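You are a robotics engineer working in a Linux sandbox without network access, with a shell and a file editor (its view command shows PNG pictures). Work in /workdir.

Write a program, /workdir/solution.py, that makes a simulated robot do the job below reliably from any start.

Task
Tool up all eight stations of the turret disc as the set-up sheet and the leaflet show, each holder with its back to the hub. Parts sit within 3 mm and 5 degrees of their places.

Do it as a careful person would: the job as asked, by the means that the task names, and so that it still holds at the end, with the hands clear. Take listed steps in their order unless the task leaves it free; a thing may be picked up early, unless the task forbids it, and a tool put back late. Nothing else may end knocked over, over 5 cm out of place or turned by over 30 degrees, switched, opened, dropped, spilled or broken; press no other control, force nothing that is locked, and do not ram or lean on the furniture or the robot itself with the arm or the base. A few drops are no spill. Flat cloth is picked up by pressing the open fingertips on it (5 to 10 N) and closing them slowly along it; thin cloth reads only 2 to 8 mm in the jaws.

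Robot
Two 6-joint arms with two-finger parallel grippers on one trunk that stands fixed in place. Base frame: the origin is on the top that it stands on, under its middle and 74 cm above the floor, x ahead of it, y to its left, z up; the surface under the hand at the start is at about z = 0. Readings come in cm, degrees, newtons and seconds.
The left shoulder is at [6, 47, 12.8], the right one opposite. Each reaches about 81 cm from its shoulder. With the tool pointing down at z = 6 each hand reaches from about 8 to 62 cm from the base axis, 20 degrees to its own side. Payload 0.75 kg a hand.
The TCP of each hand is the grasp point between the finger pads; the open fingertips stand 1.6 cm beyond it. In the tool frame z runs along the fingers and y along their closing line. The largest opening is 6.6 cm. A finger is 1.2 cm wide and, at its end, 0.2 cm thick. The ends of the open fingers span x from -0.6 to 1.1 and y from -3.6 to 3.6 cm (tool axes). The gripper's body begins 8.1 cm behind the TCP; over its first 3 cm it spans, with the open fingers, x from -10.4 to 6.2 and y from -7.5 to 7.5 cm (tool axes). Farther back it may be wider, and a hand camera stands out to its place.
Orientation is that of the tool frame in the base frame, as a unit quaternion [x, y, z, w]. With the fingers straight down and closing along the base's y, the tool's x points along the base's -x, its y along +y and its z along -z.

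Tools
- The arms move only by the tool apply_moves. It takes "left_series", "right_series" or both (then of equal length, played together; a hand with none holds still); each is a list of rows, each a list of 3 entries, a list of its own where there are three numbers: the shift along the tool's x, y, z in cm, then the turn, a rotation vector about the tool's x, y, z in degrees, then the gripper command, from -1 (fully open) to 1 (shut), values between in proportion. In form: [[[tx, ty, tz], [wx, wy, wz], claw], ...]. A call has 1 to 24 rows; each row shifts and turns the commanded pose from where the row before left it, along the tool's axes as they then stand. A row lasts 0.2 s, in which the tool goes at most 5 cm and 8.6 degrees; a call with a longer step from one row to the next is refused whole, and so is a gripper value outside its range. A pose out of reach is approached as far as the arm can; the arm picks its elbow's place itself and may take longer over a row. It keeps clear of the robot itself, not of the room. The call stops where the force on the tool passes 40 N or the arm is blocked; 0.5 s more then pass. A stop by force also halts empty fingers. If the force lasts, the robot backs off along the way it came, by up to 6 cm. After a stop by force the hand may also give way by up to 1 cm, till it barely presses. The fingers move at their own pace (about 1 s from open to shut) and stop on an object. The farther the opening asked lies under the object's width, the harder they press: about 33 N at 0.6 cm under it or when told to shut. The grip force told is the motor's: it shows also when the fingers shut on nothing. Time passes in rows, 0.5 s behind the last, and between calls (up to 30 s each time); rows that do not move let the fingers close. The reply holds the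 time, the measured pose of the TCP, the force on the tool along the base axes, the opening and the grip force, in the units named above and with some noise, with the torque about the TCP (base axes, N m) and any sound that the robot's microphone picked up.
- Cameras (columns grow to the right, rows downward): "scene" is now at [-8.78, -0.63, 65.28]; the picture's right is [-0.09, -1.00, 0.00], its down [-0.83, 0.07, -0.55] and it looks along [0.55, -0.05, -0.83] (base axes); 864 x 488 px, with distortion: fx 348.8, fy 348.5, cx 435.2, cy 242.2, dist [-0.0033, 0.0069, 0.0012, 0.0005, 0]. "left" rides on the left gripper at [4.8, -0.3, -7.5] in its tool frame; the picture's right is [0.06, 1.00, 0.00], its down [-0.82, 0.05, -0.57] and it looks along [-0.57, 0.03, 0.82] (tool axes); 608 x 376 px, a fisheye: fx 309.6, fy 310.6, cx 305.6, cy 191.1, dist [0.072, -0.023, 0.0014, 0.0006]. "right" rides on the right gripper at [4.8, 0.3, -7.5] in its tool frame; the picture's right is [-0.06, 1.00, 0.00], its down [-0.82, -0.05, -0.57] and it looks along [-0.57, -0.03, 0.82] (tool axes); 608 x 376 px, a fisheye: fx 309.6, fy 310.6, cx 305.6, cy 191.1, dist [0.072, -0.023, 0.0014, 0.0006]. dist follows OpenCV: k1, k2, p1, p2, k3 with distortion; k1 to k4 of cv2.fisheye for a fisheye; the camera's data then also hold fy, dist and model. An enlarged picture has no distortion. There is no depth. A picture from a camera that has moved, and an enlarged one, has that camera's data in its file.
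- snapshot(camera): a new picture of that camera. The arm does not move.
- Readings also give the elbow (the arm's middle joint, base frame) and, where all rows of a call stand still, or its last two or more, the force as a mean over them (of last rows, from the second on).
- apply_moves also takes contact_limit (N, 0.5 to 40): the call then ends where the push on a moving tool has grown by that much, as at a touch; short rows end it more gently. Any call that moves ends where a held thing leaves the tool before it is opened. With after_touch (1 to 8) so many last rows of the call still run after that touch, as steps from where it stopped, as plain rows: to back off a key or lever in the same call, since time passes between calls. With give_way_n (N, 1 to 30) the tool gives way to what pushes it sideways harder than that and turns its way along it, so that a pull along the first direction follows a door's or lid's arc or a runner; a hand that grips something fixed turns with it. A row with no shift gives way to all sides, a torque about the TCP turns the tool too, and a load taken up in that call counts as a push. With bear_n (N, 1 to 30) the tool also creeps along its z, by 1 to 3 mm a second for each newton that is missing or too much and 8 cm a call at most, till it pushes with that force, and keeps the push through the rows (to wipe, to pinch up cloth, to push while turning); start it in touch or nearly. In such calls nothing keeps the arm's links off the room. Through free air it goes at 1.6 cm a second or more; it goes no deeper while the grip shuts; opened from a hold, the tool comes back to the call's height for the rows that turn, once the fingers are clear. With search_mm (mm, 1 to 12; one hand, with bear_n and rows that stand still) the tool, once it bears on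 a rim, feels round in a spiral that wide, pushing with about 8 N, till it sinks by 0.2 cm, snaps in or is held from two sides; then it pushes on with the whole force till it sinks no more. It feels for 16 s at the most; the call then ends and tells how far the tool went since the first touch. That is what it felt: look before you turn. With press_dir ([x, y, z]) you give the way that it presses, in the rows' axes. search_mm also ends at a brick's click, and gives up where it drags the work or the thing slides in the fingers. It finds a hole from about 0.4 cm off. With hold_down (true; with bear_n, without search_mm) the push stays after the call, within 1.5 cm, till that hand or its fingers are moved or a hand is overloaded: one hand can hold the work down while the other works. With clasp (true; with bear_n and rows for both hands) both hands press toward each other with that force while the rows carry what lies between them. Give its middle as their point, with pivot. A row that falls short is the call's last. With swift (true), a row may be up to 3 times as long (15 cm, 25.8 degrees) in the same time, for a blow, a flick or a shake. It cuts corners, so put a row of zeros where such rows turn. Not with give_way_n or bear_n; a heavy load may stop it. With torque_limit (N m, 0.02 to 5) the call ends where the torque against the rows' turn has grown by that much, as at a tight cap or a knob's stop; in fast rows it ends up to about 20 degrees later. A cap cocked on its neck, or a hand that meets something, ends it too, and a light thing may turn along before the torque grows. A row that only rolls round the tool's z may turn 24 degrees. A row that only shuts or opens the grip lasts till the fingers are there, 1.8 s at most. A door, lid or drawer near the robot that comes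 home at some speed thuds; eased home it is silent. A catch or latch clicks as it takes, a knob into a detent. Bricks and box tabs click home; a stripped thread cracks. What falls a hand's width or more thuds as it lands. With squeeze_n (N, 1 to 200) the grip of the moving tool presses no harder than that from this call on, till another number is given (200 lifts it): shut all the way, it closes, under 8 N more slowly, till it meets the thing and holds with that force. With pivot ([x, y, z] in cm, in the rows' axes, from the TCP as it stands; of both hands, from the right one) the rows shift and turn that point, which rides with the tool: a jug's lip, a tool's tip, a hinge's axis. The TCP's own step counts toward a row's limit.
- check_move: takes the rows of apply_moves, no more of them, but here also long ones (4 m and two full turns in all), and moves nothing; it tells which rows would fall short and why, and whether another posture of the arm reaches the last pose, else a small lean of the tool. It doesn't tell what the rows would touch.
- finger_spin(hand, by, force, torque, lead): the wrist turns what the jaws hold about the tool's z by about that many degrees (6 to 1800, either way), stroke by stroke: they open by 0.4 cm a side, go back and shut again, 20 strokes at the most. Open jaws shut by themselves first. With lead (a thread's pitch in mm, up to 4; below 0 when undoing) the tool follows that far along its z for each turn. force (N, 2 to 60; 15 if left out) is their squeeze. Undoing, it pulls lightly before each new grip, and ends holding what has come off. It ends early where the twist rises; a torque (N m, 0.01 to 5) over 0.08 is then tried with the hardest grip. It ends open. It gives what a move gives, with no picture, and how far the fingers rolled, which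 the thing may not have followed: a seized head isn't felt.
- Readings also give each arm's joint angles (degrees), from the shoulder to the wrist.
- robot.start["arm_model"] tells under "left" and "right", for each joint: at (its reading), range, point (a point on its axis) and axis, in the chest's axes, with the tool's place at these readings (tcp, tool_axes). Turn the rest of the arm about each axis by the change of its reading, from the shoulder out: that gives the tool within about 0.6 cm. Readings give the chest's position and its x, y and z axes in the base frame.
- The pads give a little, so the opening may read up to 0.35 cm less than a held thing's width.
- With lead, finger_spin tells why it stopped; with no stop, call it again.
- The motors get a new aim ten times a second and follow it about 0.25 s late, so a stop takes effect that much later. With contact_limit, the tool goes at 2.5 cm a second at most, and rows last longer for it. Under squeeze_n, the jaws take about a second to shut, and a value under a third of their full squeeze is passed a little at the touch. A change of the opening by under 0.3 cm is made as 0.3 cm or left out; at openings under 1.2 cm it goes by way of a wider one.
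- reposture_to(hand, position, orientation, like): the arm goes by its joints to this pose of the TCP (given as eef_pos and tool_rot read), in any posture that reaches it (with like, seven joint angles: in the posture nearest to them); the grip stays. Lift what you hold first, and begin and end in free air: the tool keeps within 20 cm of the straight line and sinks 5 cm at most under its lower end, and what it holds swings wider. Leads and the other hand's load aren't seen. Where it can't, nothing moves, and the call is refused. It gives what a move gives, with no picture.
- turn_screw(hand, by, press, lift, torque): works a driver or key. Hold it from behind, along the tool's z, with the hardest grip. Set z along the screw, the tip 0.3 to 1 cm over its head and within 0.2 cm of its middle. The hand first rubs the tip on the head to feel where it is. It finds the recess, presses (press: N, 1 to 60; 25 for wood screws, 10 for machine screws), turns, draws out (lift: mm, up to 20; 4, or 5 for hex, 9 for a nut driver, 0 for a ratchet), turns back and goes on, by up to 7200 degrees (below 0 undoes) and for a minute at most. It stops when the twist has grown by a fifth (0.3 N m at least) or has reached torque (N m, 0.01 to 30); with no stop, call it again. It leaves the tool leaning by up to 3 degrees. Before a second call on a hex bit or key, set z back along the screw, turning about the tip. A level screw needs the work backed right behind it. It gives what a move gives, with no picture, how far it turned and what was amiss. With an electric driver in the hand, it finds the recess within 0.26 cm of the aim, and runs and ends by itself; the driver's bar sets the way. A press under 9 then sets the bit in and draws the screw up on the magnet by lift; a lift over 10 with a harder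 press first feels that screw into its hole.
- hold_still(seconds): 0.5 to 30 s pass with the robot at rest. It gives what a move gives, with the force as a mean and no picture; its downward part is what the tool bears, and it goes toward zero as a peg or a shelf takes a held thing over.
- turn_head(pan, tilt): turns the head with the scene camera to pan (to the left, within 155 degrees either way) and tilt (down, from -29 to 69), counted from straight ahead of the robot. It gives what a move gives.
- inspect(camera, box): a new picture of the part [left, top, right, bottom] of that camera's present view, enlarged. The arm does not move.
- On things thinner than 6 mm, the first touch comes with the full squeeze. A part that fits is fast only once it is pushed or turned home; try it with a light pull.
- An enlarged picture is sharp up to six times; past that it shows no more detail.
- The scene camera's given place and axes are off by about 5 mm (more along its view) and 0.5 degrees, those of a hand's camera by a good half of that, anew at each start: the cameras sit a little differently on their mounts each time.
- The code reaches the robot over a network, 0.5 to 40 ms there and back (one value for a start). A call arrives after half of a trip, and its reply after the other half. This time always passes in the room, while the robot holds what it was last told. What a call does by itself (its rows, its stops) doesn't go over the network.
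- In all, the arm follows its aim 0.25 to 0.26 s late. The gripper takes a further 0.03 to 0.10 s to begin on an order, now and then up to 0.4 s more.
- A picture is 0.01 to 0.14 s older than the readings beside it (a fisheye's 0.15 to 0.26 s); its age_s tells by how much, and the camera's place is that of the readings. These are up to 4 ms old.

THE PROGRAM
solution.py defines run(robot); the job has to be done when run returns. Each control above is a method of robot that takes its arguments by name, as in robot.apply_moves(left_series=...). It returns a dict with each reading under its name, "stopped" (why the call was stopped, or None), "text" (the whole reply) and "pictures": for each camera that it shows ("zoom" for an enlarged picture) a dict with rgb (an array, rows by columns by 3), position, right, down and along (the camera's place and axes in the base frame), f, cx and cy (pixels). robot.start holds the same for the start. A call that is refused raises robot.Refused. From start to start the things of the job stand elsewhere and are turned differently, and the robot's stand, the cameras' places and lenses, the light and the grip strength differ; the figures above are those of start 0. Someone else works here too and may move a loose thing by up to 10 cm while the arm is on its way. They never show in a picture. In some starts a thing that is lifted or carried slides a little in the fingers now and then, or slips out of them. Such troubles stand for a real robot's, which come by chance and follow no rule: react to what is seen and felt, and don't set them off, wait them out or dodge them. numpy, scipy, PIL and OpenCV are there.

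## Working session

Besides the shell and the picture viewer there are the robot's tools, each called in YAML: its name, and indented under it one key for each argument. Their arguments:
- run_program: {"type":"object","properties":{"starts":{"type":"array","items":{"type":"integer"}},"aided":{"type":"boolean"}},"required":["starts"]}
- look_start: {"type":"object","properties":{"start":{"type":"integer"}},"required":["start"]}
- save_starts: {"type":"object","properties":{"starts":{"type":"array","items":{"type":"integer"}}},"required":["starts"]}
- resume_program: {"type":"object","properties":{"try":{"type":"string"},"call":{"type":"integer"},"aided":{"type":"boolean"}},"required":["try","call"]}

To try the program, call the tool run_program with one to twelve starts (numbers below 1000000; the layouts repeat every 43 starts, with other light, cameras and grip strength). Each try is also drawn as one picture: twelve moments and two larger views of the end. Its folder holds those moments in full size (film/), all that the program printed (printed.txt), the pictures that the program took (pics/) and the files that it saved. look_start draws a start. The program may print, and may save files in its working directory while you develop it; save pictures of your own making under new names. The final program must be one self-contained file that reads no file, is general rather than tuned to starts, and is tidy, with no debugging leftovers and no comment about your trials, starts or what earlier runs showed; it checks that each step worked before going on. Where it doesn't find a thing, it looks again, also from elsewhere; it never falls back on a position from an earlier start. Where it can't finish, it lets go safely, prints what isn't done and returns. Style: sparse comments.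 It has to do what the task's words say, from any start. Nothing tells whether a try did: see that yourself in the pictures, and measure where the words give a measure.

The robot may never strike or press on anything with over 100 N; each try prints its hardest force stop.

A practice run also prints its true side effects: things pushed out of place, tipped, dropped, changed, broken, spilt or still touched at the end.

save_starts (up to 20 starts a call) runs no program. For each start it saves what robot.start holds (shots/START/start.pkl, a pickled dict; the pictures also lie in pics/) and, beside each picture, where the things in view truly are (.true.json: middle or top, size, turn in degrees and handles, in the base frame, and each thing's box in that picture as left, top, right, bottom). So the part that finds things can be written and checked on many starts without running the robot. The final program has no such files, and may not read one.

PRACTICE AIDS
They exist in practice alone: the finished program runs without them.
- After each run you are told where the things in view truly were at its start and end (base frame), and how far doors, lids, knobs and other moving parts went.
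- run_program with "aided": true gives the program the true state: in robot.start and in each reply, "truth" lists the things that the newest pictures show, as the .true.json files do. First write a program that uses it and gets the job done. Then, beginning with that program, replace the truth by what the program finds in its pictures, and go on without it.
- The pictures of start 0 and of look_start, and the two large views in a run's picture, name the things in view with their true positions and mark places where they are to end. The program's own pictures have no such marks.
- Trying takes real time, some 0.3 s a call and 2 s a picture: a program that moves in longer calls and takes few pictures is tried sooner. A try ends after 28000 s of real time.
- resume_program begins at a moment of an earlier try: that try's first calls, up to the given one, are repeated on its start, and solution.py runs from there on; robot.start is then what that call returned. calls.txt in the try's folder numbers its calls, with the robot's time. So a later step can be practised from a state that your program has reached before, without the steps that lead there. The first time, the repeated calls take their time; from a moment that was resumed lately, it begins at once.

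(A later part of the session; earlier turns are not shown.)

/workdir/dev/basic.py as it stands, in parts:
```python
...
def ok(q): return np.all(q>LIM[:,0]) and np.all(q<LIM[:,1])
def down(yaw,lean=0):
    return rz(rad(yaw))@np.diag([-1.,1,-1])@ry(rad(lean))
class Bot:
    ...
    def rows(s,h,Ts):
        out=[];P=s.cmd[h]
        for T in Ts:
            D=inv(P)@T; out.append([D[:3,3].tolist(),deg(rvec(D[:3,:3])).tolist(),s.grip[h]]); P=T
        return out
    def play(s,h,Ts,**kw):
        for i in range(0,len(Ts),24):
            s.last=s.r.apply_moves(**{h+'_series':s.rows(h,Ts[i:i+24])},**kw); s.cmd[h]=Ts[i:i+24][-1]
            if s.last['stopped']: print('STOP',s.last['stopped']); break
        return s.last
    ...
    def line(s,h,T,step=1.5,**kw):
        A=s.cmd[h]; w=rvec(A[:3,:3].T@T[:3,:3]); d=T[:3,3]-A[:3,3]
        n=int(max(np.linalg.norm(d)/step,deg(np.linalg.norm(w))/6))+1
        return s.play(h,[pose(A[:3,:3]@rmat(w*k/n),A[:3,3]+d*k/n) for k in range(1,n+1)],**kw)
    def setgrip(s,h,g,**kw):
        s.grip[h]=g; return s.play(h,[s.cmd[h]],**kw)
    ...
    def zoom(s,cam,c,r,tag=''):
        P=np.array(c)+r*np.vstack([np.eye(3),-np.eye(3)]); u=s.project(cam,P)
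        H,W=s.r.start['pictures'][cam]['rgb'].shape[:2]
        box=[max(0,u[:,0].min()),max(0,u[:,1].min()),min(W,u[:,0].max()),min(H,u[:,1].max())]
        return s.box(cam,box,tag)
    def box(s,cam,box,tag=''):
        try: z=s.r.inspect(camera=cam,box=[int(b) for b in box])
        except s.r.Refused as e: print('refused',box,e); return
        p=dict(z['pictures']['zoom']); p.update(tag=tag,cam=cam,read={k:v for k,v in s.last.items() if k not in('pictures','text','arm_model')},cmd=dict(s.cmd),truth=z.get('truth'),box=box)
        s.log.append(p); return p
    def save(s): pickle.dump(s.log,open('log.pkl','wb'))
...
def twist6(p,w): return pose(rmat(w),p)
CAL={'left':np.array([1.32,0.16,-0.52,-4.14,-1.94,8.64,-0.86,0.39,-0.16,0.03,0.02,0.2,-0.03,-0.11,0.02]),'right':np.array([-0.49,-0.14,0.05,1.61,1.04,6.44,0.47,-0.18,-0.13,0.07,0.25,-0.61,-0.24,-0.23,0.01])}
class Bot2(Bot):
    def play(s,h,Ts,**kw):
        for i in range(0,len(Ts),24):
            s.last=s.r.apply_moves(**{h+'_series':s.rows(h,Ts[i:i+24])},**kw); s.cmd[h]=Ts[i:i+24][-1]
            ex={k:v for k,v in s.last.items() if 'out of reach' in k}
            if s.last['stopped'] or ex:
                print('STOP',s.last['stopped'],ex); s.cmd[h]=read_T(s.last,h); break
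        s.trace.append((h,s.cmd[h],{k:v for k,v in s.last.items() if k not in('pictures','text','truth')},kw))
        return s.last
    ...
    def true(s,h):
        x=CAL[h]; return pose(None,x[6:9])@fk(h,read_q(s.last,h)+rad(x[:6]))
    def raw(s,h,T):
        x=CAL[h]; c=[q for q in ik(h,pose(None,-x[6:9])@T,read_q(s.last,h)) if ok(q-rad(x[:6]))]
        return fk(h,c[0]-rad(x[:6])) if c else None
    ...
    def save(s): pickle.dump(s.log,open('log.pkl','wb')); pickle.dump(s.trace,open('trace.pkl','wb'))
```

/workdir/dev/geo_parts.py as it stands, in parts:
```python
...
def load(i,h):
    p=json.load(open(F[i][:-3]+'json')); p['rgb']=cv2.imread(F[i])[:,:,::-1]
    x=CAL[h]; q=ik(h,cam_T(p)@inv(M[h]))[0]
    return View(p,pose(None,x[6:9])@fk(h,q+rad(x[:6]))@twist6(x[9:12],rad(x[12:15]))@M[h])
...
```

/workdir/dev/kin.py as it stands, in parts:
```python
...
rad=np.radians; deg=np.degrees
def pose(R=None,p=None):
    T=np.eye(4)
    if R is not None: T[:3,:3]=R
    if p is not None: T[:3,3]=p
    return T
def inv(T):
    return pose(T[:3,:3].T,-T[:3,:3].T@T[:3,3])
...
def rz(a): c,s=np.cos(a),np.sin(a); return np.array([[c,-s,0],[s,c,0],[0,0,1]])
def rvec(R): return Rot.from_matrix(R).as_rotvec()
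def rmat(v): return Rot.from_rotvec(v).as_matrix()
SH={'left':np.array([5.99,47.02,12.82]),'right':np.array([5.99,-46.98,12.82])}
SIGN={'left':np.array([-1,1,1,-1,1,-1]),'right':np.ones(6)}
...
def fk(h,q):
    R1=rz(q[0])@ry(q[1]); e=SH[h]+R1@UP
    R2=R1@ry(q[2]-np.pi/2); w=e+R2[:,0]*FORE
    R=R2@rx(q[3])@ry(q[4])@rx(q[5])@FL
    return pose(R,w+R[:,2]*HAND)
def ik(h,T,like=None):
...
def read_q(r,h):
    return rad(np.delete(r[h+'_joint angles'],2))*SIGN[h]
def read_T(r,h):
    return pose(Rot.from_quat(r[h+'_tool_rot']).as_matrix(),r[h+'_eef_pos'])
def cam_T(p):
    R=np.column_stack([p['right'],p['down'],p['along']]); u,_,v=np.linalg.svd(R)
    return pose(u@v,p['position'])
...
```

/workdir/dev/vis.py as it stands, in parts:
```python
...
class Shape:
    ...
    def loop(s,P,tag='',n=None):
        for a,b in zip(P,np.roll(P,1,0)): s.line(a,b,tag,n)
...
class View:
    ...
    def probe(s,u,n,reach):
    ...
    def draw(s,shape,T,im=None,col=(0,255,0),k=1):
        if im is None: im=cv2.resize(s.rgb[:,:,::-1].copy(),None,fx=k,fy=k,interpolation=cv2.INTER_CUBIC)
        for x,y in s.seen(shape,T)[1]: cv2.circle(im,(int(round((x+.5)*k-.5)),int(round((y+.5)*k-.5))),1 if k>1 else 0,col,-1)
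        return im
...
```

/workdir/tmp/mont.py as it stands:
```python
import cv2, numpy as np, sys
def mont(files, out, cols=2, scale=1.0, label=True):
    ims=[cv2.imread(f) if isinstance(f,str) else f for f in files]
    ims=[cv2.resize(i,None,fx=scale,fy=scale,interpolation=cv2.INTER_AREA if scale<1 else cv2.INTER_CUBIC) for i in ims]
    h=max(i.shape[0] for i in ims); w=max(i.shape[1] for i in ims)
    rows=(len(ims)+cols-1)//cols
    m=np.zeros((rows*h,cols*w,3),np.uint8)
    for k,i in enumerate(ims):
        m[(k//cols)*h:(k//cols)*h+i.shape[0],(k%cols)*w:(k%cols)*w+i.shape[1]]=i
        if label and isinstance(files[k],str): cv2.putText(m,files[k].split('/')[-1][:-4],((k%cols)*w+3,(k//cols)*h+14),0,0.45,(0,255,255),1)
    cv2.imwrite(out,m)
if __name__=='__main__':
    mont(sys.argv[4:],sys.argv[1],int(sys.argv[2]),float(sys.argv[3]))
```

run_program:
  starts: [0]
  aided: true

```text
start 0: the program crashed; ended at 90 s after 103 calls; force stops 0; side effects: tu turn1 is still touched; picture: runs/010_start0/film.png
truly, at the start (base frame, cm): black turning holder middle [7.6, 22.1, 1.8], turned -159.0 degrees; black turning holder middle [30.0, 18.0, 3.6], turned -90.0 degrees; black turning holder middle [45.4, 26.8, 1.3], turned -84.0 degrees; silver boring holder middle [8.1, 33.1, 3.3], turned -87.0 degrees; silver boring holder middle [30.0, 29.1, 3.9], turned -90.0 degrees; silver boring holder middle [37.0, 29.1, 3.9], turned -90.0 degrees; red station stopper middle [28.9, -56.4, 2.4], turned 138.0 degrees; red station stopper middle [39.8, -35.0, 2.4], turned 64.0 degrees; brass sleeve middle [4.5, -19.8, 1.9], turned -5.0 degrees; brass sleeve middle [14.0, -26.9, 1.9], turned 56.0 degrees; gold spot drill middle [25.5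, -39.0, 4.3], turned -90.0 degrees; long reamer middle [32.5, -39.0, 6.2], turned -90.0 degrees; thick black drill middle [32.5, -45.0, 5.7], turned -90.0 degrees; leaflet middle [61.4, 25.2, 13.3], turned -93.0 degrees; set-up sheet middle [57.6, -27.5, 13.3], turned -96.0 degrees
truly, at the end (base frame, cm): black turning holder middle [7.6, 22.1, 1.8], turned -159.0 degrees; black turning holder middle [23.9, 2.9, 12.4], turned 135.0 degrees; black turning holder middle [45.4, 26.8, 1.3], turned -84.0 degrees; silver boring holder middle [8.1, 33.1, 3.3], turned -87.0 degrees; silver boring holder middle [30.0, 29.1, 3.9], turned -90.0 degrees; silver boring holder middle [37.0, 29.1, 3.9], turned -90.0 degrees; red station stopper middle [28.9, -56.4, 2.4], turned 138.0 degrees; red station stopper middle [39.8, -35.0, 2.4], turned 64.0 degrees; brass sleeve middle [4.5, -19.8, 1.9], turned -5.0 degrees; brass sleeve middle [14.0, -26.9, 1.9], turned 56.0 degrees; gold spot drill middle [25.5, -39.0, 4.3], turned -90.0 degrees; long reamer middle [32.5, -39.0, 6.2], turned -90.0 degrees; thick black drill middle [32.5, -45.0, 5.7], turned -90.0 degrees; set-up sheet middle [57.6, -27.5, 13.3], turned -96.0 degrees; leaflet middle [61.4, 25.2, 13.3], turned -93.0 degrees
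no ik [25.25  1.7  14.96]
Traceback (most recent call last):
  File "solution.py", line 46, in run
    rep(b.raw(h,S@pose(None,[0,0,6])@H))
    ~~~^^^^^^^^^^^^^^^^^^^^^^^^^^^^^^^^^
  File "solution.py", line 10, in rep
    q=[q for q in ik(h,P,read_q(b.last,h)) if ok(q)][0]
                  ~~^^^^^^^^^^^^^^^^^^^^^^
  File "/workdir/dev/kin.py", line 26, in ik
    w=T[:3,3]-T[:3,2]*HAND-SH[h]
      ~^^^^^^
TypeError: 'NoneType' object is not subscriptable
```

```bash
cd /workdir; cat runs/010_start0/log.txt
```

```text
H [[-0.94 -0.    0.34  0.1 ]
 [-0.    1.    0.    0.03]
 [-0.34  0.   -0.94  1.96]
 [ 0.    0.    0.    1.  ]]
([29.7, 18.1, 11.8], -90.0, 1) [29.76 18.13 11.84  1.  ]
--- offset (0, 0) 0
hover [ 0.08 -0.03  3.5 ] [-0.2 -0.1 -0.1] [2.3, -4.0, -8.7] None 81.4
([23.8, 3.2, 10.6], 135.0, 0) [23.89  3.14 10.51  1.  ]
0 [-0.22  0.09  3.5 ] [0.1 0.7 0. ] [9.0, -19.3, -1.4] None 82.4
1 [-0.18  0.12  2.83] [0.2 0.8 0.1] [9.8, -20.1, -1.0] None 83.3
2 [-0.14  0.08  2.78] [0.3 1.2 0.1] [7.0, -14.4, 3.8] None 84.2
3 [-0.11  0.09  2.76] [0.4 1.5 0.1] [5.4, -9.7, 8.8] None 85.2
4 [-0.15 -0.01  2.32] [0.5 1.8 0.4] [-0.4, 2.9, 1.0] None 86.1
5 [-0.18 -0.02  1.43] [0.4 1.8 0.5] [-0.3, 1.4, 1.4] None 87.0
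6 [-0.23  0.01  0.93] [0.4 2.  0.6] [0.3, 1.9, 0.6] None 88.0
([23.9, 3.0, 7.9], 136.0, 1)
out [-0.38  0.15  5.48] [ 0.7  2.1 -0.3] [-6.4, 15.9, -8.6] None 90.1
```

```bash
cd /workdir; cat > /tmp/fr.py <<'E'
import sys; sys.path.insert(0,'/workdir/dev')
from kin import *
import pickle, cv2
rec=pickle.load(open('/workdir/runs/010_start0/rec.pkl','rb'))
c=deg(np.array([r[0] for r in rec])); q=deg(np.array([r[1] for r in rec]))
im=np.full((3*200,6*200,3),255,np.uint8)
for b in range(3):
    c0=c[b*25]; print(c0.round(0))
    for j in range(6):
        o=np.array([j*200+100,b*200+100]); f=lambda x,y:tuple((o+np.array([x,-y])*42).astype(int))
        cv2.line(im,f(-2,-2),f(2,2),(200,200,200)); cv2.rectangle(im,f(-2.3,-2.3),f(2.3,2.3),(0,0,0))
        P=[f(c[k,j]-c0[j],q[k,j]-c0[j]) for k in range(b*25,b*25+25)]
        for k in range(24): cv2.line(im,P[k],P[k+1],(255,0,0) if k<14 else (180,180,255)); cv2.circle(im,P[k+1],2,(255,0,0) if k<14 else (0,0,255),-1)
cv2.imwrite('/workdir/tmp/a.png',im)
print(np.diff([r[4] for r in rec])[:25])
E
python3 /tmp/fr.py
```

```text
[-43.  -6.  95.   0.  91.  47.]
[-62.  17.  81.  11.  43. -18.]
[-68. -23. 114.  -0.  88.  -8.]
[0.7 0.7 0.8 0.7 0.7 0.8 0.7 0.7 0.8 0.7 0.7 0.7 0.8 0.7 0.7 0.9 0.7 0.7
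 0.8 0.7 0.7 0.8 0.7 0.7 1.7]
```

View /workdir/tmp/a.png

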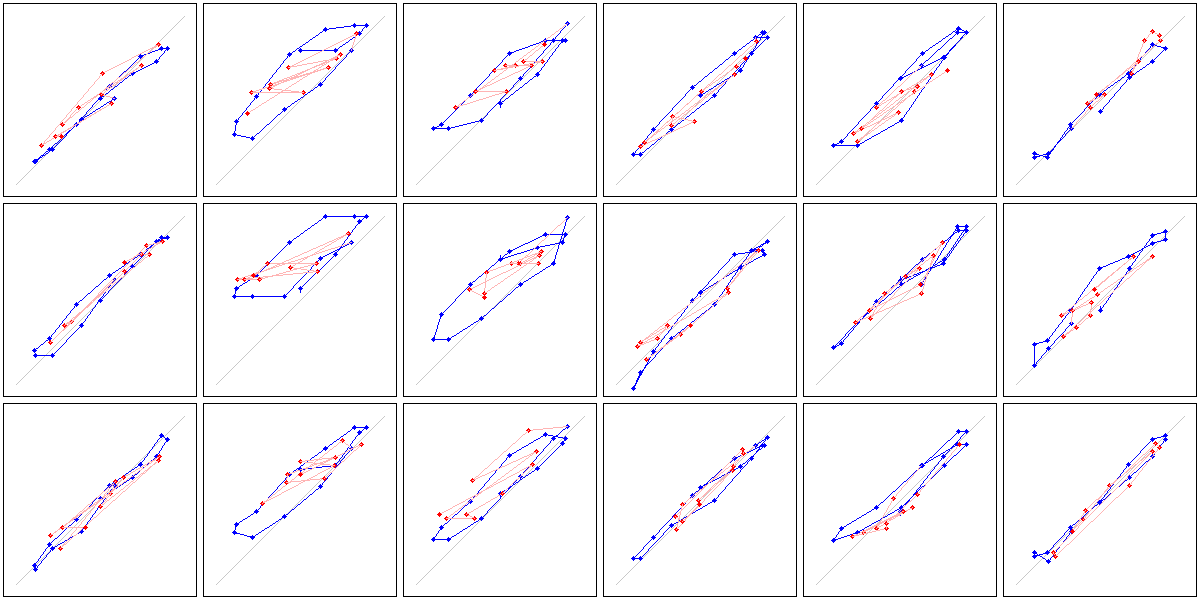

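```bash
cd /workdir; sed -i 's/return rad(np.delete(r\[h+._joint angles.\],2))\*SIGN\[h\]/q=rad(np.delete(r[h+"_joint angles"],2))*SIGN[h]; c=ik(h,read_T(r,h),q)\n    return c[0] if c and np.abs(c[0]-q).max()<0.02 else q/' dev/kin.py; cat > solution.py <<'E'
import sys; sys.path.insert(0,'/workdir/dev')
from basic import *
np.set_printoptions(precision=2,suppress=True,linewidth=190)
LOG=open('log.txt','w')
def say(*a): print(*a,file=LOG,flush=True)
def run(robot):
    b=Bot2(robot)
    try: go(robot,b)
    finally: b.save()
def go(robot,b):
    h='left'
    def rep(P):
        q=[q for q in ik(h,P,read_q(b.last,h)) if ok(q)][0]
        b.last=r=robot.reposture_to(hand=h,position=P[:3,3].tolist(),orientation=Rot.from_matrix(P[:3,:3]).as_quat().tolist(),like=deg(np.insert(q*SIGN[h],2,0)).tolist()); b.cmd[h]=P
        return q,r
    def tru(near):
        z=robot.inspect(camera='scene',box=[230,150,560,330]); t=min(z['truth'],key=lambda t:np.linalg.norm(np.array(t['centre'])-near)); return t['centre'],t['yaw'],t['tilt']
    def Q(T): return ik(h,b.raw(h,T),read_q(b.last,h))[0]
    def delta(dz,n=1,**kw):
        A=b.true(h); q=Q(pose(None,[0,0,dz])@A)-Q(A); q0=b.q(h)
        return b.play(h,[fk(h,q0+q*(k+1)/n) for k in range(n)],**kw)
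    def settle(T,n=3):
        qd=Q(T); up=Q(pose(None,[0,0,1.5])@T)-qd; up=np.sign(up)*np.maximum(np.abs(up),rad([.8,1.8,1.2,.8,.8,.8])); c=qd.copy()
        for k in range(n):
            b.play(h,[fk(h,c+up*f) for f in (1,1,.6,.3,.1,0)]); e=qd-read_q(b.last,h); c+=e
            say('  settle',T[:3,3]-b.true(h)[:3,3],deg(e))
    G=pose(down(-90,0),[30,19.9,5.7]); A=pose(None,[0,0,6])@G
    b.go(h,A); b.line(h,b.raw(h,pose(None,[0,0,1.5])@G),0.7); settle(G)
    b.setgrip(h,1); H=inv(pose(rz(rad(-90)),[30,20,3.6]))@b.true(h); say('H',H)
    delta(9,10); say(tru([30,18,12]),(b.true(h)@inv(H)@[2,0,0,1]))
    S=pose(rz(rad(135)),[32-9.41*.7071,-5+9.41*.7071,7.0])
    def state(tag,r):
        E=inv(S)@b.true(h)@inv(H); say(tag,(E@[0,0,-3,1])[:3]+[0,0,3],deg(rvec(E[:3,:3])).round(1),r[h+'_wrist_force'],r['stopped'],round(r['time_s'],1))
    b.go(h,pose(None,[0,0,6])@S@H)
    for off,mode in [((0,0),0),((0,.2),0),((0,-.35),0),((.35,0),0),((0,0),1),((0,.35),1),((.5,0),1),((0,-.6),1),((0,.2),2)]:
        say('--- offset',off,mode)
        settle(S@pose(None,[*off,3.5])@H,2); state('hover',b.last); say(tru(S[:3,3]),(b.true(h)@inv(H)@[2,0,0,1]))
        d=b.true(h)[:3,:3].T@[0,0,-1]
        if mode==0:
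            for k in range(5):
                r=delta(-0.9,2); state(k,r)
                if r['stopped'] or r[h+'_wrist_force'][2]>22: break
        elif mode==2:
            b.last=r=robot.apply_moves(left_series=[[[0,0,0],[0,0,0],1]]*8,bear_n=12,press_dir=d.tolist()); state('bear',r); say({k:v for k,v in r.items() if k not in robot.start}); b.cmd[h]=read_T(r,h)
        else:
            b.last=r=robot.apply_moves(left_series=[[[0,0,0],[0,0,0],1]]*2,bear_n=15,search_mm=6,press_dir=d.tolist()); state('search',r); say({k:v for k,v in r.items() if k not in robot.start})
            b.cmd[h]=read_T(r,h)
        say(tru(S[:3,3]))
        r=delta(5.5-(inv(S)@b.true(h)@inv(H))[2,3]+.8,8); state('out',r)
        rep(b.raw(h,S@pose(None,[0,0,6])@H))
E
```

```text
(no output)
```

run_program:
  starts: [0]
  aided: true

```text
start 0: the program ran to its end; ended at 157 s after 88 calls; force stops 0; side effects: tu turn1 is still touched; picture: runs/011_start0/film.png
truly, at the start (base frame, cm): black turning holder middle [7.6, 22.1, 1.8], turned -159.0 degrees; black turning holder middle [30.0, 18.0, 3.6], turned -90.0 degrees; black turning holder middle [45.4, 26.8, 1.3], turned -84.0 degrees; silver boring holder middle [8.1, 33.1, 3.3], turned -87.0 degrees; silver boring holder middle [30.0, 29.1, 3.9], turned -90.0 degrees; silver boring holder middle [37.0, 29.1, 3.9], turned -90.0 degrees; red station stopper middle [28.9, -56.4, 2.4], turned 138.0 degrees; red station stopper middle [39.8, -35.0, 2.4], turned 64.0 degrees; brass sleeve middle [4.5, -19.8, 1.9], turned -5.0 degrees; brass sleeve middle [14.0, -26.9, 1.9], turned 56.0 degrees; gold spot drill middle [25.5, -39.0, 4.3], turned -90.0 degrees; long reamer middle [32.5, -39.0,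 6.2], turned -90.0 degrees; thick black drill middle [32.5, -45.0, 5.7], turned -90.0 degrees; leaflet middle [61.4, 25.2, 13.3], turned -93.0 degrees; set-up sheet middle [57.6, -27.5, 13.3], turned -96.0 degrees
truly, at the end (base frame, cm): black turning holder middle [7.6, 22.1, 1.8], turned -159.0 degrees; black turning holder middle [24.4, 2.6, 14.3], turned 138.0 degrees; black turning holder middle [45.4, 26.8, 1.3], turned -84.0 degrees; silver boring holder middle [8.1, 33.1, 3.3], turned -87.0 degrees; silver boring holder middle [30.0, 29.1, 3.9], turned -90.0 degrees; silver boring holder middle [37.0, 29.1, 3.9], turned -90.0 degrees; red station stopper middle [28.9, -56.4, 2.4], turned 138.0 degrees; red station stopper middle [39.8, -35.0, 2.4], turned 64.0 degrees; brass sleeve middle [4.5, -19.8, 1.9], turned -5.0 degrees; brass sleeve middle [14.0, -26.9, 1.9], turned 56.0 degrees; gold spot drill middle [25.5, -39.0, 4.3], turned -90.0 degrees; long reamer middle [32.5, -39.0, 6.2], turned -90.0 degrees; thick black drill middle [32.5, -45.0, 5.7], turned -90.0 degrees; set-up sheet middle [57.6, -27.5, 13.3], turned -96.0 degrees; leaflet middle [61.4, 25.2, 13.3], turned -93.0 degrees
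```

```bash
cd /workdir; cat runs/011_start0/log.txt | cut -c1-400
```

```text
  settle [-0.12  0.02 -0.25] [ 0.17  0.26  0.17 -0.6  -0.12  0.56]
  settle [-0.01 -0.11  0.05] [-0.01 -0.11  0.04 -0.25 -0.24  0.22]
  settle [-0.04  0.03 -0.09] [-0.16  0.15 -0.    0.32  0.09 -0.37]
H [[-1.    0.   -0.    0.04]
 [ 0.    1.    0.    0.09]
 [ 0.    0.   -1.    1.98]
 [ 0.    0.    0.    1.  ]]
([29.7, 18.3, 11.0], -90.0, 2) [29.69 18.29 10.99  1.  ]
--- offset (0, 0) 0
  settle [-0.09 -0.14  0.47] [ 0.22 -0.62  0.12 -0.96 -0.4   0.23]
  settle [ 0.18 -0.1   0.01] [ 0.13  0.31 -0.54  0.03  0.16 -0.05]
hover [0.21 0.06 3.49] [ 0.  -0.1 -0.2] [-1.4, 3.8, -3.5] None 21.6
([23.6, 3.3, 10.5], 135.0, 0) [23.75  3.17 10.49  1.  ]
0 [-0.05 -0.05  2.81] [0.1 0.1 0. ] [0.7, -1.2, 0.0] None 22.6
1 [-0.14 -0.03  1.88] [0.2 0.3 0.1] [1.3, -2.8, -0.1] None 23.5
2 [-0.14 -0.07  1.01] [0.2 0.3 0.1] [1.4, -2.3, 0.4] None 24.4
3 [-0.15 -0.02  0.09] [0.2 0.4 0.2] [1.5, -3.0, 0.3] None 25.4
4 [-0.19 -0.02  0.  ] [0.4 1.  0.3] [1.7, -4.5, 13.8] None 26.3
([23.9, 3.1, 7.0], 135.0, 0)
out [ 0.14 -0.1   3.71] [-0.6 -1.6  0.1] [-0.8, 2.6, -9.5] None 28.4
--- offset (0, 0.2) 0
  settle [-0.16 -0.12  0.63] [-0.16 -0.71 -0.02 -0.15 -0.11  0.14]
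  settle [ 0.01 -0.13  0.29] [ 0.02 -0.07 -0.45 -0.18  0.16  0.22]
hover [0.13 0.09 3.21] [-0.3 -0.3  0.2] [1.6, -2.1, -1.4] None 32.7
([23.6, 3.1, 10.2], 135.0, 1) [23.77  3.07 10.22  1.  ]
0 [0.11 0.08 3.01] [-0.2 -0.2 -0. ] [2.1, -1.6, 10.4] None 33.6
1 [-0.15 -0.01  1.85] [0.  0.1 0.3] [2.8, -3.1, 0.2] None 34.6
2 [-0.13 -0.03  0.83] [0.1 0.4 0.3] [2.6, -4.5, -0.6] None 35.5
3 [-0.13 -0.04  0.07] [0.1 0.1 0.2] [2.4, -2.8, -0.2] None 36.4
4 [-0.18 -0.04 -0.01] [0.1 0.6 0.3] [2.4, -1.8, 15.5] None 37.4
([23.9, 3.1, 7.0], 135.0, 0)
out [0.26 0.17 3.55] [-0.8 -1.7 -0.2] [-0.7, 1.7, -8.8] None 39.5
--- offset (0, -0.35) 0
  settle [ 0.08 -0.13  0.53] [ 0.12 -0.62  0.03 -0.24 -0.46  0.29]
  settle [ 0.05 -0.04  0.46] [-0.01 -0.33 -0.32  0.11  0.22 -0.28]
hover [ 0.1  -0.35  3.04] [-0.1 -0.4 -0.3] [-3.0, 6.8, -4.2] None 43.7
([24.0, 3.5, 10.1], 135.0, 1) [24.12  3.37 10.06  1.  ]
0 [-0.11 -0.31  2.96] [ 0.1  0.2 -0.1] [2.1, -4.7, 12.4] None 44.7
1 [-0.3  -0.03  1.86] [ 0.5  0.9 -0.2] [1.6, -7.2, 0.2] None 45.6
2 [-0.23 -0.04  0.93] [ 0.5  0.6 -0.2] [1.8, -5.7, 0.6] None 46.6
3 [-0.21 -0.05  0.02] [ 0.5  0.6 -0.1] [0.7, -5.9, 0.4] None 47.5
4 [-0.23 -0.03 -0.02] [ 0.7  1.2 -0.2] [1.0, -5.4, 14.8] None 48.4
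([24.0, 3.1, 7.0], 135.0, 1)
out [ 0.23 -0.29  3.32] [-0.4 -1.7 -0.5] [-1.7, 0.6, -9.2] None 50.6
--- offset (0.35, 0) 0
  settle [-0.11 -0.21  0.53] [-0.05 -0.66  0.08 -0.39 -0.51  0.15]
  settle [-0.06 -0.06  0.53] [-0.08 -0.34 -0.45 -0.04  0.46  0.02]
hover [ 0.37 -0.1   2.97] [-0.2 -0.3  0.1] [2.1, -2.8, 0.1] None 54.8
([23.6, 3.4, 10.0], 136.0, 0) [23.74  3.38  9.98  1.  ]
0 [ 0.28 -0.08  2.95] [ 0.1  0.4 -0.1] [2.0, -5.0, 12.9] None 55.8
1 [-0.02 -0.03  2.87] [0.6 1.5 0.1] [1.8, -2.0, 16.5] None 56.7
2 [-0.63 -0.06  2.62] [1.  2.8 0.4] [5.1, -7.1, 19.0] None 57.7
3 [-1.09 -0.05  2.34] [1.4 3.9 0.4] [5.8, -9.1, 21.4] None 58.6
4 [-1.49 -0.05  1.96] [1.9 4.9 0.8] [7.5, -13.2, 23.4] None 59.5
([24.7, 2.4, 10.4], 135.0, 24)
out [ 0.43 -0.08  2.61] [ 0.1 -0.7  0. ] [-4.0, 10.6, -6.6] None 61.7
--- offset (0, 0) 1
  settle [-0.02 -0.22  0.75] [-0.06 -0.54 -0.55 -0.16  0.11  0.02]
  settle [ 0.   -0.    0.34] [ 0.07 -0.36 -0.06 -0.19  0.07  0.38]
hover [ 0.03 -0.03  3.16] [-0.3 -0.3  0.3] [2.1, -3.2, -1.6] None 66.0
([23.8, 3.1, 11.5], 136.0, 23) [23.92  3.08 10.16  1.  ]
search [ 0.07 -0.48  1.42] [ 0.5  0.  -0.2] [-3.2, 0.6, 5.6] None 83.6
{'left_mean force': [2.02, -2.53, 6.35], 'right_mean force': [-0.02, 0.12, 0.02], "left joints allow a turn about the tool's z of": [20.0, -320.0], 'the left tool went since the first touch': [0.3, 0.51, -0.97]}
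([24.5, 3.2, 11.0], 134.0, 50)
out [-0.03 -1.38  4.47] [-0.3 -1.6  0.3] [-1.1, 4.2, -9.3] None 85.7
--- offset (0, 0.35) 1
  settle [-0.1  -0.21  0.82] [-0.12 -0.74 -0.32 -0.21 -0.04  0.3 ]
  settle [-0.07 -0.04  0.44] [-0.08 -0.48 -0.04 -0.01  0.02 -0.28]
hover [0.02 0.26 3.06] [-0.2 -0.5 -0.2] [-0.4, 1.7, -5.6] None 90.0
([24.0, 2.5, 12.7], 135.0, 50) [23.75  2.88 10.07  1.  ]
search [-0.35  0.32  0.7 ] [1.1 0.4 0.2] [-0.7, 2.9, -2.4] stopped in row 2 (left hand): it sank and bears again, or is held from two sides; the commanded pose is now the measured one 94.3
{'left_mean force': [2.09, -4.16, 3.84], 'right_mean force': [0.07, 0.1, 0.07], "left joints allow a turn about the tool's z of": [20.0, -320.0], 'the left tool went since the first touch': [0.21, -0.08, -0.61], 'stopped in row 2 (left hand)': 'it sank and bears again, or is held from two sides; the commanded pose is now the measured one'}
([24.6, 2.1, 10.8], 133.0, 64)
out [-0.12  0.19  4.6 ] [ 0.5 -1.2  0.3] [0.7, -0.6, -9.1] None 96.5
--- offset (0.5, 0) 1
  settle [-0.02 -0.31  1.  ] [-0.08 -0.77 -0.65 -0.21  0.01  0.06]
  settle [-0.05  0.05  0.02] [-0.05 -0.34  0.54  0.05 -0.44 -0.12]
hover [ 0.45 -0.01  3.48] [-0.  -0.2 -0.1] [1.3, 0.5, -3.1] None 100.7
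([24.2, 2.7, 13.6], 136.0, 65) [23.63  3.38 10.49  1.  ]
search [ 0.4  -0.08  0.38] [0.2 0.7 1.4] [5.9, -9.6, 7.7] None 119.7
{'left_mean force': [0.03, -1.12, 6.16], 'right_mean force': [-0.02, 0.08, 0.01], "left joints allow a turn about the tool's z of": [20.0, -320.0], 'the left tool went since the first touch': [0.04, 0.0, -0.24]}
([24.3, 2.7, 10.6], 137.0, 69)
out [1.46 0.57 3.97] [-0.8 -1.9  0.4] [1.6, -1.8, -8.4] None 121.8
--- offset (0, -0.6) 1
  settle [ 0.03 -0.2   0.78] [ 0.01 -0.76 -0.24 -0.18 -0.27  0.09]
  settle [-0.01  0.1  -0.05] [-0.   -0.3   0.59  0.09 -0.39 -0.1 ]
hover [-0.07 -0.53  3.55] [ 0.  -0.1 -0.1] [-1.4, 3.4, -2.7] None 126.1
([25.1, 2.6, 13.8], 136.0, 69) [24.37  3.39 10.55  1.  ]
search [-0.01 -0.82  0.4 ] [0.2 0.7 0.4] [3.1, -4.4, 4.0] None 145.1
{'left_mean force': [-1.11, 0.18, 5.93], 'right_mean force': [0.06, 0.04, -0.05], "left joints allow a turn about the tool's z of": [20.0, -320.0], 'the left tool went since the first touch': [0.08, 0.17, -0.16]}
([25.1, 3.0, 10.7], 135.0, 67)
out [ 0.68 -0.69  4.01] [-0.7 -2.   0.1] [1.5, -2.6, -8.7] None 147.2
--- offset (0, 0.2) 2
  settle [ 0.04 -0.22  0.84] [-0.07 -0.63 -0.56  0.03  0.04 -0.02]
  settle [ 0.05  0.06 -0.06] [ 0.06 -0.13  0.33  0.04 -0.29 -0.06]
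hover [0.   0.28 3.56] [ 0.  -0.1 -0.1] [-0.3, 0.0, -1.1] None 151.5
([24.3, 2.2, 13.9], 135.0, 67) [23.74  2.88 10.56  1.  ]
bear [0.02 0.17 0.37] [0.1 0.4 0.1] [-0.4, -2.3, 14.1] None 153.6
{'left_mean force': [0.07, -0.88, 2.85], 'right_mean force': [-0.26, -0.02, 0.28], "left joints allow a turn about the tool's z of": [20.0, -320.0]}
([24.4, 2.4, 10.7], 135.0, 67)
out [ 0.29 -0.03  3.81] [-0.8 -1.7  0.2] [-1.2, 1.2, -8.5] None 155.8
```

```bash
cd /workdir; cat > solution.py <<'E'
import sys; sys.path.insert(0,'/workdir/dev')
from basic import *
np.set_printoptions(precision=2,suppress=True,linewidth=190)
LOG=open('log.txt','w')
def say(*a): print(*a,file=LOG,flush=True)
def run(robot):
    b=Bot2(robot)
    try: go(robot,b)
    finally: b.save()
def go(robot,b):
    h='left'; rng=np.random.default_rng(0); out=[]
    q0=b.q(h)
    while len(out)<420:
        k=len(out)%3
        if k==0:
            a=rng.uniform(-2.0,1.0); r=rng.uniform(10,24); p=[6+r*np.cos(a),47+r*np.sin(a),rng.uniform(3,14)]
        elif k==1: p=[rng.uniform(0,20),rng.uniform(-5,30),rng.uniform(3,30)]
        else: p=[rng.uniform(15,45),rng.uniform(-10,55),rng.uniform(8,35)]
        a=rng.uniform(-np.pi,np.pi); R=rmat(rad(rng.uniform(0,50 if k<2 else 100))*np.array([np.cos(a),np.sin(a),0]))@down(rng.uniform(-180,180))
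        c=[q for q in ik(h,pose(R,p)) if ok(q) and q[4]>0.2]
        if not c: continue
        Ts=[fk(h,q0+(c[0]-q0)*f) for f in np.linspace(0,1,13)[1:]]
        try: r=robot.check_move(left_series=b.rows(h,Ts))
        except robot.Refused as e: say(e); continue
        out.append((c[0],q0,r['text']))
    pickle.dump(out,open('probe.pkl','wb'))
    b.go('right',pose(down(90,-55),[25,-14,24]))
    for g in (-1,0.1):
        b.grip['left']=g
        for R in (down(0),down(-90),down(90,0),down(-45,-30))[:4 if g<0 else 2]:
            b.go('left',pose(R,[25,14,22])); b.zoom('right',(b.true('left')@[0,0,-6,1])[:3],9.5,'g')
E
```

```text
(no output)
```

run_program:
  starts: [0]
  aided: true

```text
start 0: the program ran to its end; ended at 35 s after 433 calls; force stops 0; side effects: none; picture: runs/012_start0/film.png
truly, at the start (base frame, cm): black turning holder middle [7.6, 22.1, 1.8], turned -159.0 degrees; black turning holder middle [30.0, 18.0, 3.6], turned -90.0 degrees; black turning holder middle [45.4, 26.8, 1.3], turned -84.0 degrees; silver boring holder middle [8.1, 33.1, 3.3], turned -87.0 degrees; silver boring holder middle [30.0, 29.1, 3.9], turned -90.0 degrees; silver boring holder middle [37.0, 29.1, 3.9], turned -90.0 degrees; red station stopper middle [28.9, -56.4, 2.4], turned 138.0 degrees; red station stopper middle [39.8, -35.0, 2.4], turned 64.0 degrees; brass sleeve middle [4.5, -19.8, 1.9], turned -5.0 degrees; brass sleeve middle [14.0, -26.9, 1.9], turned 56.0 degrees; gold spot drill middle [25.5, -39.0, 4.3], turned -90.0 degrees; long reamer middle [32.5, -39.0, 6.2], turned -90.0 degrees; thick black drill middle [32.5, -45.0, 5.7], turned -90.0 degrees; leaflet middle [61.4, 25.2, 13.3], turned -93.0 degrees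; set-up sheet middle [57.6, -27.5, 13.3], turned -96.0 degrees
truly, at the end (base frame, cm): black turning holder middle [7.6, 22.1, 1.8], turned -159.0 degrees; black turning holder middle [30.0, 18.0, 3.6], turned -90.0 degrees; black turning holder middle [45.4, 26.8, 1.3], turned -84.0 degrees; silver boring holder middle [8.1, 33.1, 3.3], turned -87.0 degrees; silver boring holder middle [30.0, 29.1, 3.9], turned -90.0 degrees; silver boring holder middle [37.0, 29.1, 3.9], turned -90.0 degrees; red station stopper middle [28.9, -56.4, 2.4], turned 138.0 degrees; red station stopper middle [39.8, -35.0, 2.4], turned 64.0 degrees; brass sleeve middle [4.5, -19.8, 1.9], turned -5.0 degrees; brass sleeve middle [14.0, -26.9, 1.9], turned 56.0 degrees; gold spot drill middle [25.5, -39.0, 4.3], turned -90.0 degrees; long reamer middle [32.5, -39.0, 6.2], turned -90.0 degrees; thick black drill middle [32.5, -45.0, 5.7], turned -90.0 degrees; set-up sheet middle [57.6, -27.5, 13.3], turned -96.0 degrees; leaflet middle [61.4, 25.2, 13.3], turned -93.0 degrees
```

```bash
cd /workdir; head -5 runs/012_start0/log.txt; python3 - <<'E'
import pickle,re,collections
o=pickle.load(open('/workdir/runs/012_start0/probe.pkl','rb'))
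c=collections.Counter(re.sub(r'-?[\d.]+','#',t)[:330] for _,_,t in o)
for k,v in c.most_common(6): print(v,k)
E
```

```text
254 every row is in reach
44 left hand would fall short: row # (row #: the arm would meet the robot's body; short by # cm and # degrees; no clear posture reaches the last pose from here; it does with the tool turned by [#, #, #] degrees about the base axes)
37 left hand would fall short: row #, # (row #: the arm would meet the robot's body; short by # cm and # degrees; no clear posture reaches the last pose from here; it does with the tool turned by [#, #, #] degrees about the base axes)
20 left hand would fall short: row #, #, # (row #: the arm would meet the robot's body; short by # cm and # degrees; no clear posture reaches the last pose from here)
19 left hand would fall short: row #, #, #, # (row #: the arm would meet the robot's body; short by # cm and # degrees; no clear posture reaches the last pose from here)
15 left hand would fall short: row #, # (row #: the arm would meet the robot's body; short by # cm and # degrees; no clear posture reaches the last pose from here)
```

```bash
cd /workdir/dev; cat > /tmp/gr.py <<'E'
import sys; sys.path[:0]=['/workdir/dev','/workdir/tmp']
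from vis import *
from basic import CAL,twist6
from mont import mont
import pickle
st=pickle.load(open('/workdir/shots/0/start.pkl','rb'))
M={h:inv(read_T(st,h))@cam_T(st['pictures'][h]) for h in SH}
L=pickle.load(open('/workdir/runs/012_start0/log.pkl','rb'))
def true(r,h): x=CAL[h]; return pose(None,x[6:9])@fk(h,read_q(r,h)+rad(x[:6]))
def gripper(g):
    s=Shape(0.15)
    for k in (1,-1):
        secs=[(1.6,-.6,.6,0,.2),(-4,-1.,1.6,0,1.4),(-8.1,-1.5,2,0,4.2)]
        for a,b in zip(secs,secs[1:]):
            A,B=[np.array([[x,k*(g/2+y),z] for x,y in ((x0,y0),(x1,y0),(x1,y1),(x0,y1))]) for z,x0,x1,y0,y1 in (a,b)]
            s.loop(A); s.loop(B)
            for p,q in zip(A,B): s.line(p,q)
    s.box(-10.4,6.2,-7.5,7.5,-11.1,-8.1)
    s.solids=[]
    return s
ims=[]
for p in L:
    x=CAL['right']; v=View(p,true(p['read'],'right')@twist6(x[9:12],rad(x[12:15]))@M['right'])
    ims.append(v.draw(gripper(p['read']['left_finger_gap']),true(p['read'],'left')))
mont([ims[i] for i in (0,1,2,4)],'/workdir/tmp/a.png',2,1)
E
python3 /tmp/gr.py
```

```text
(no output)
```

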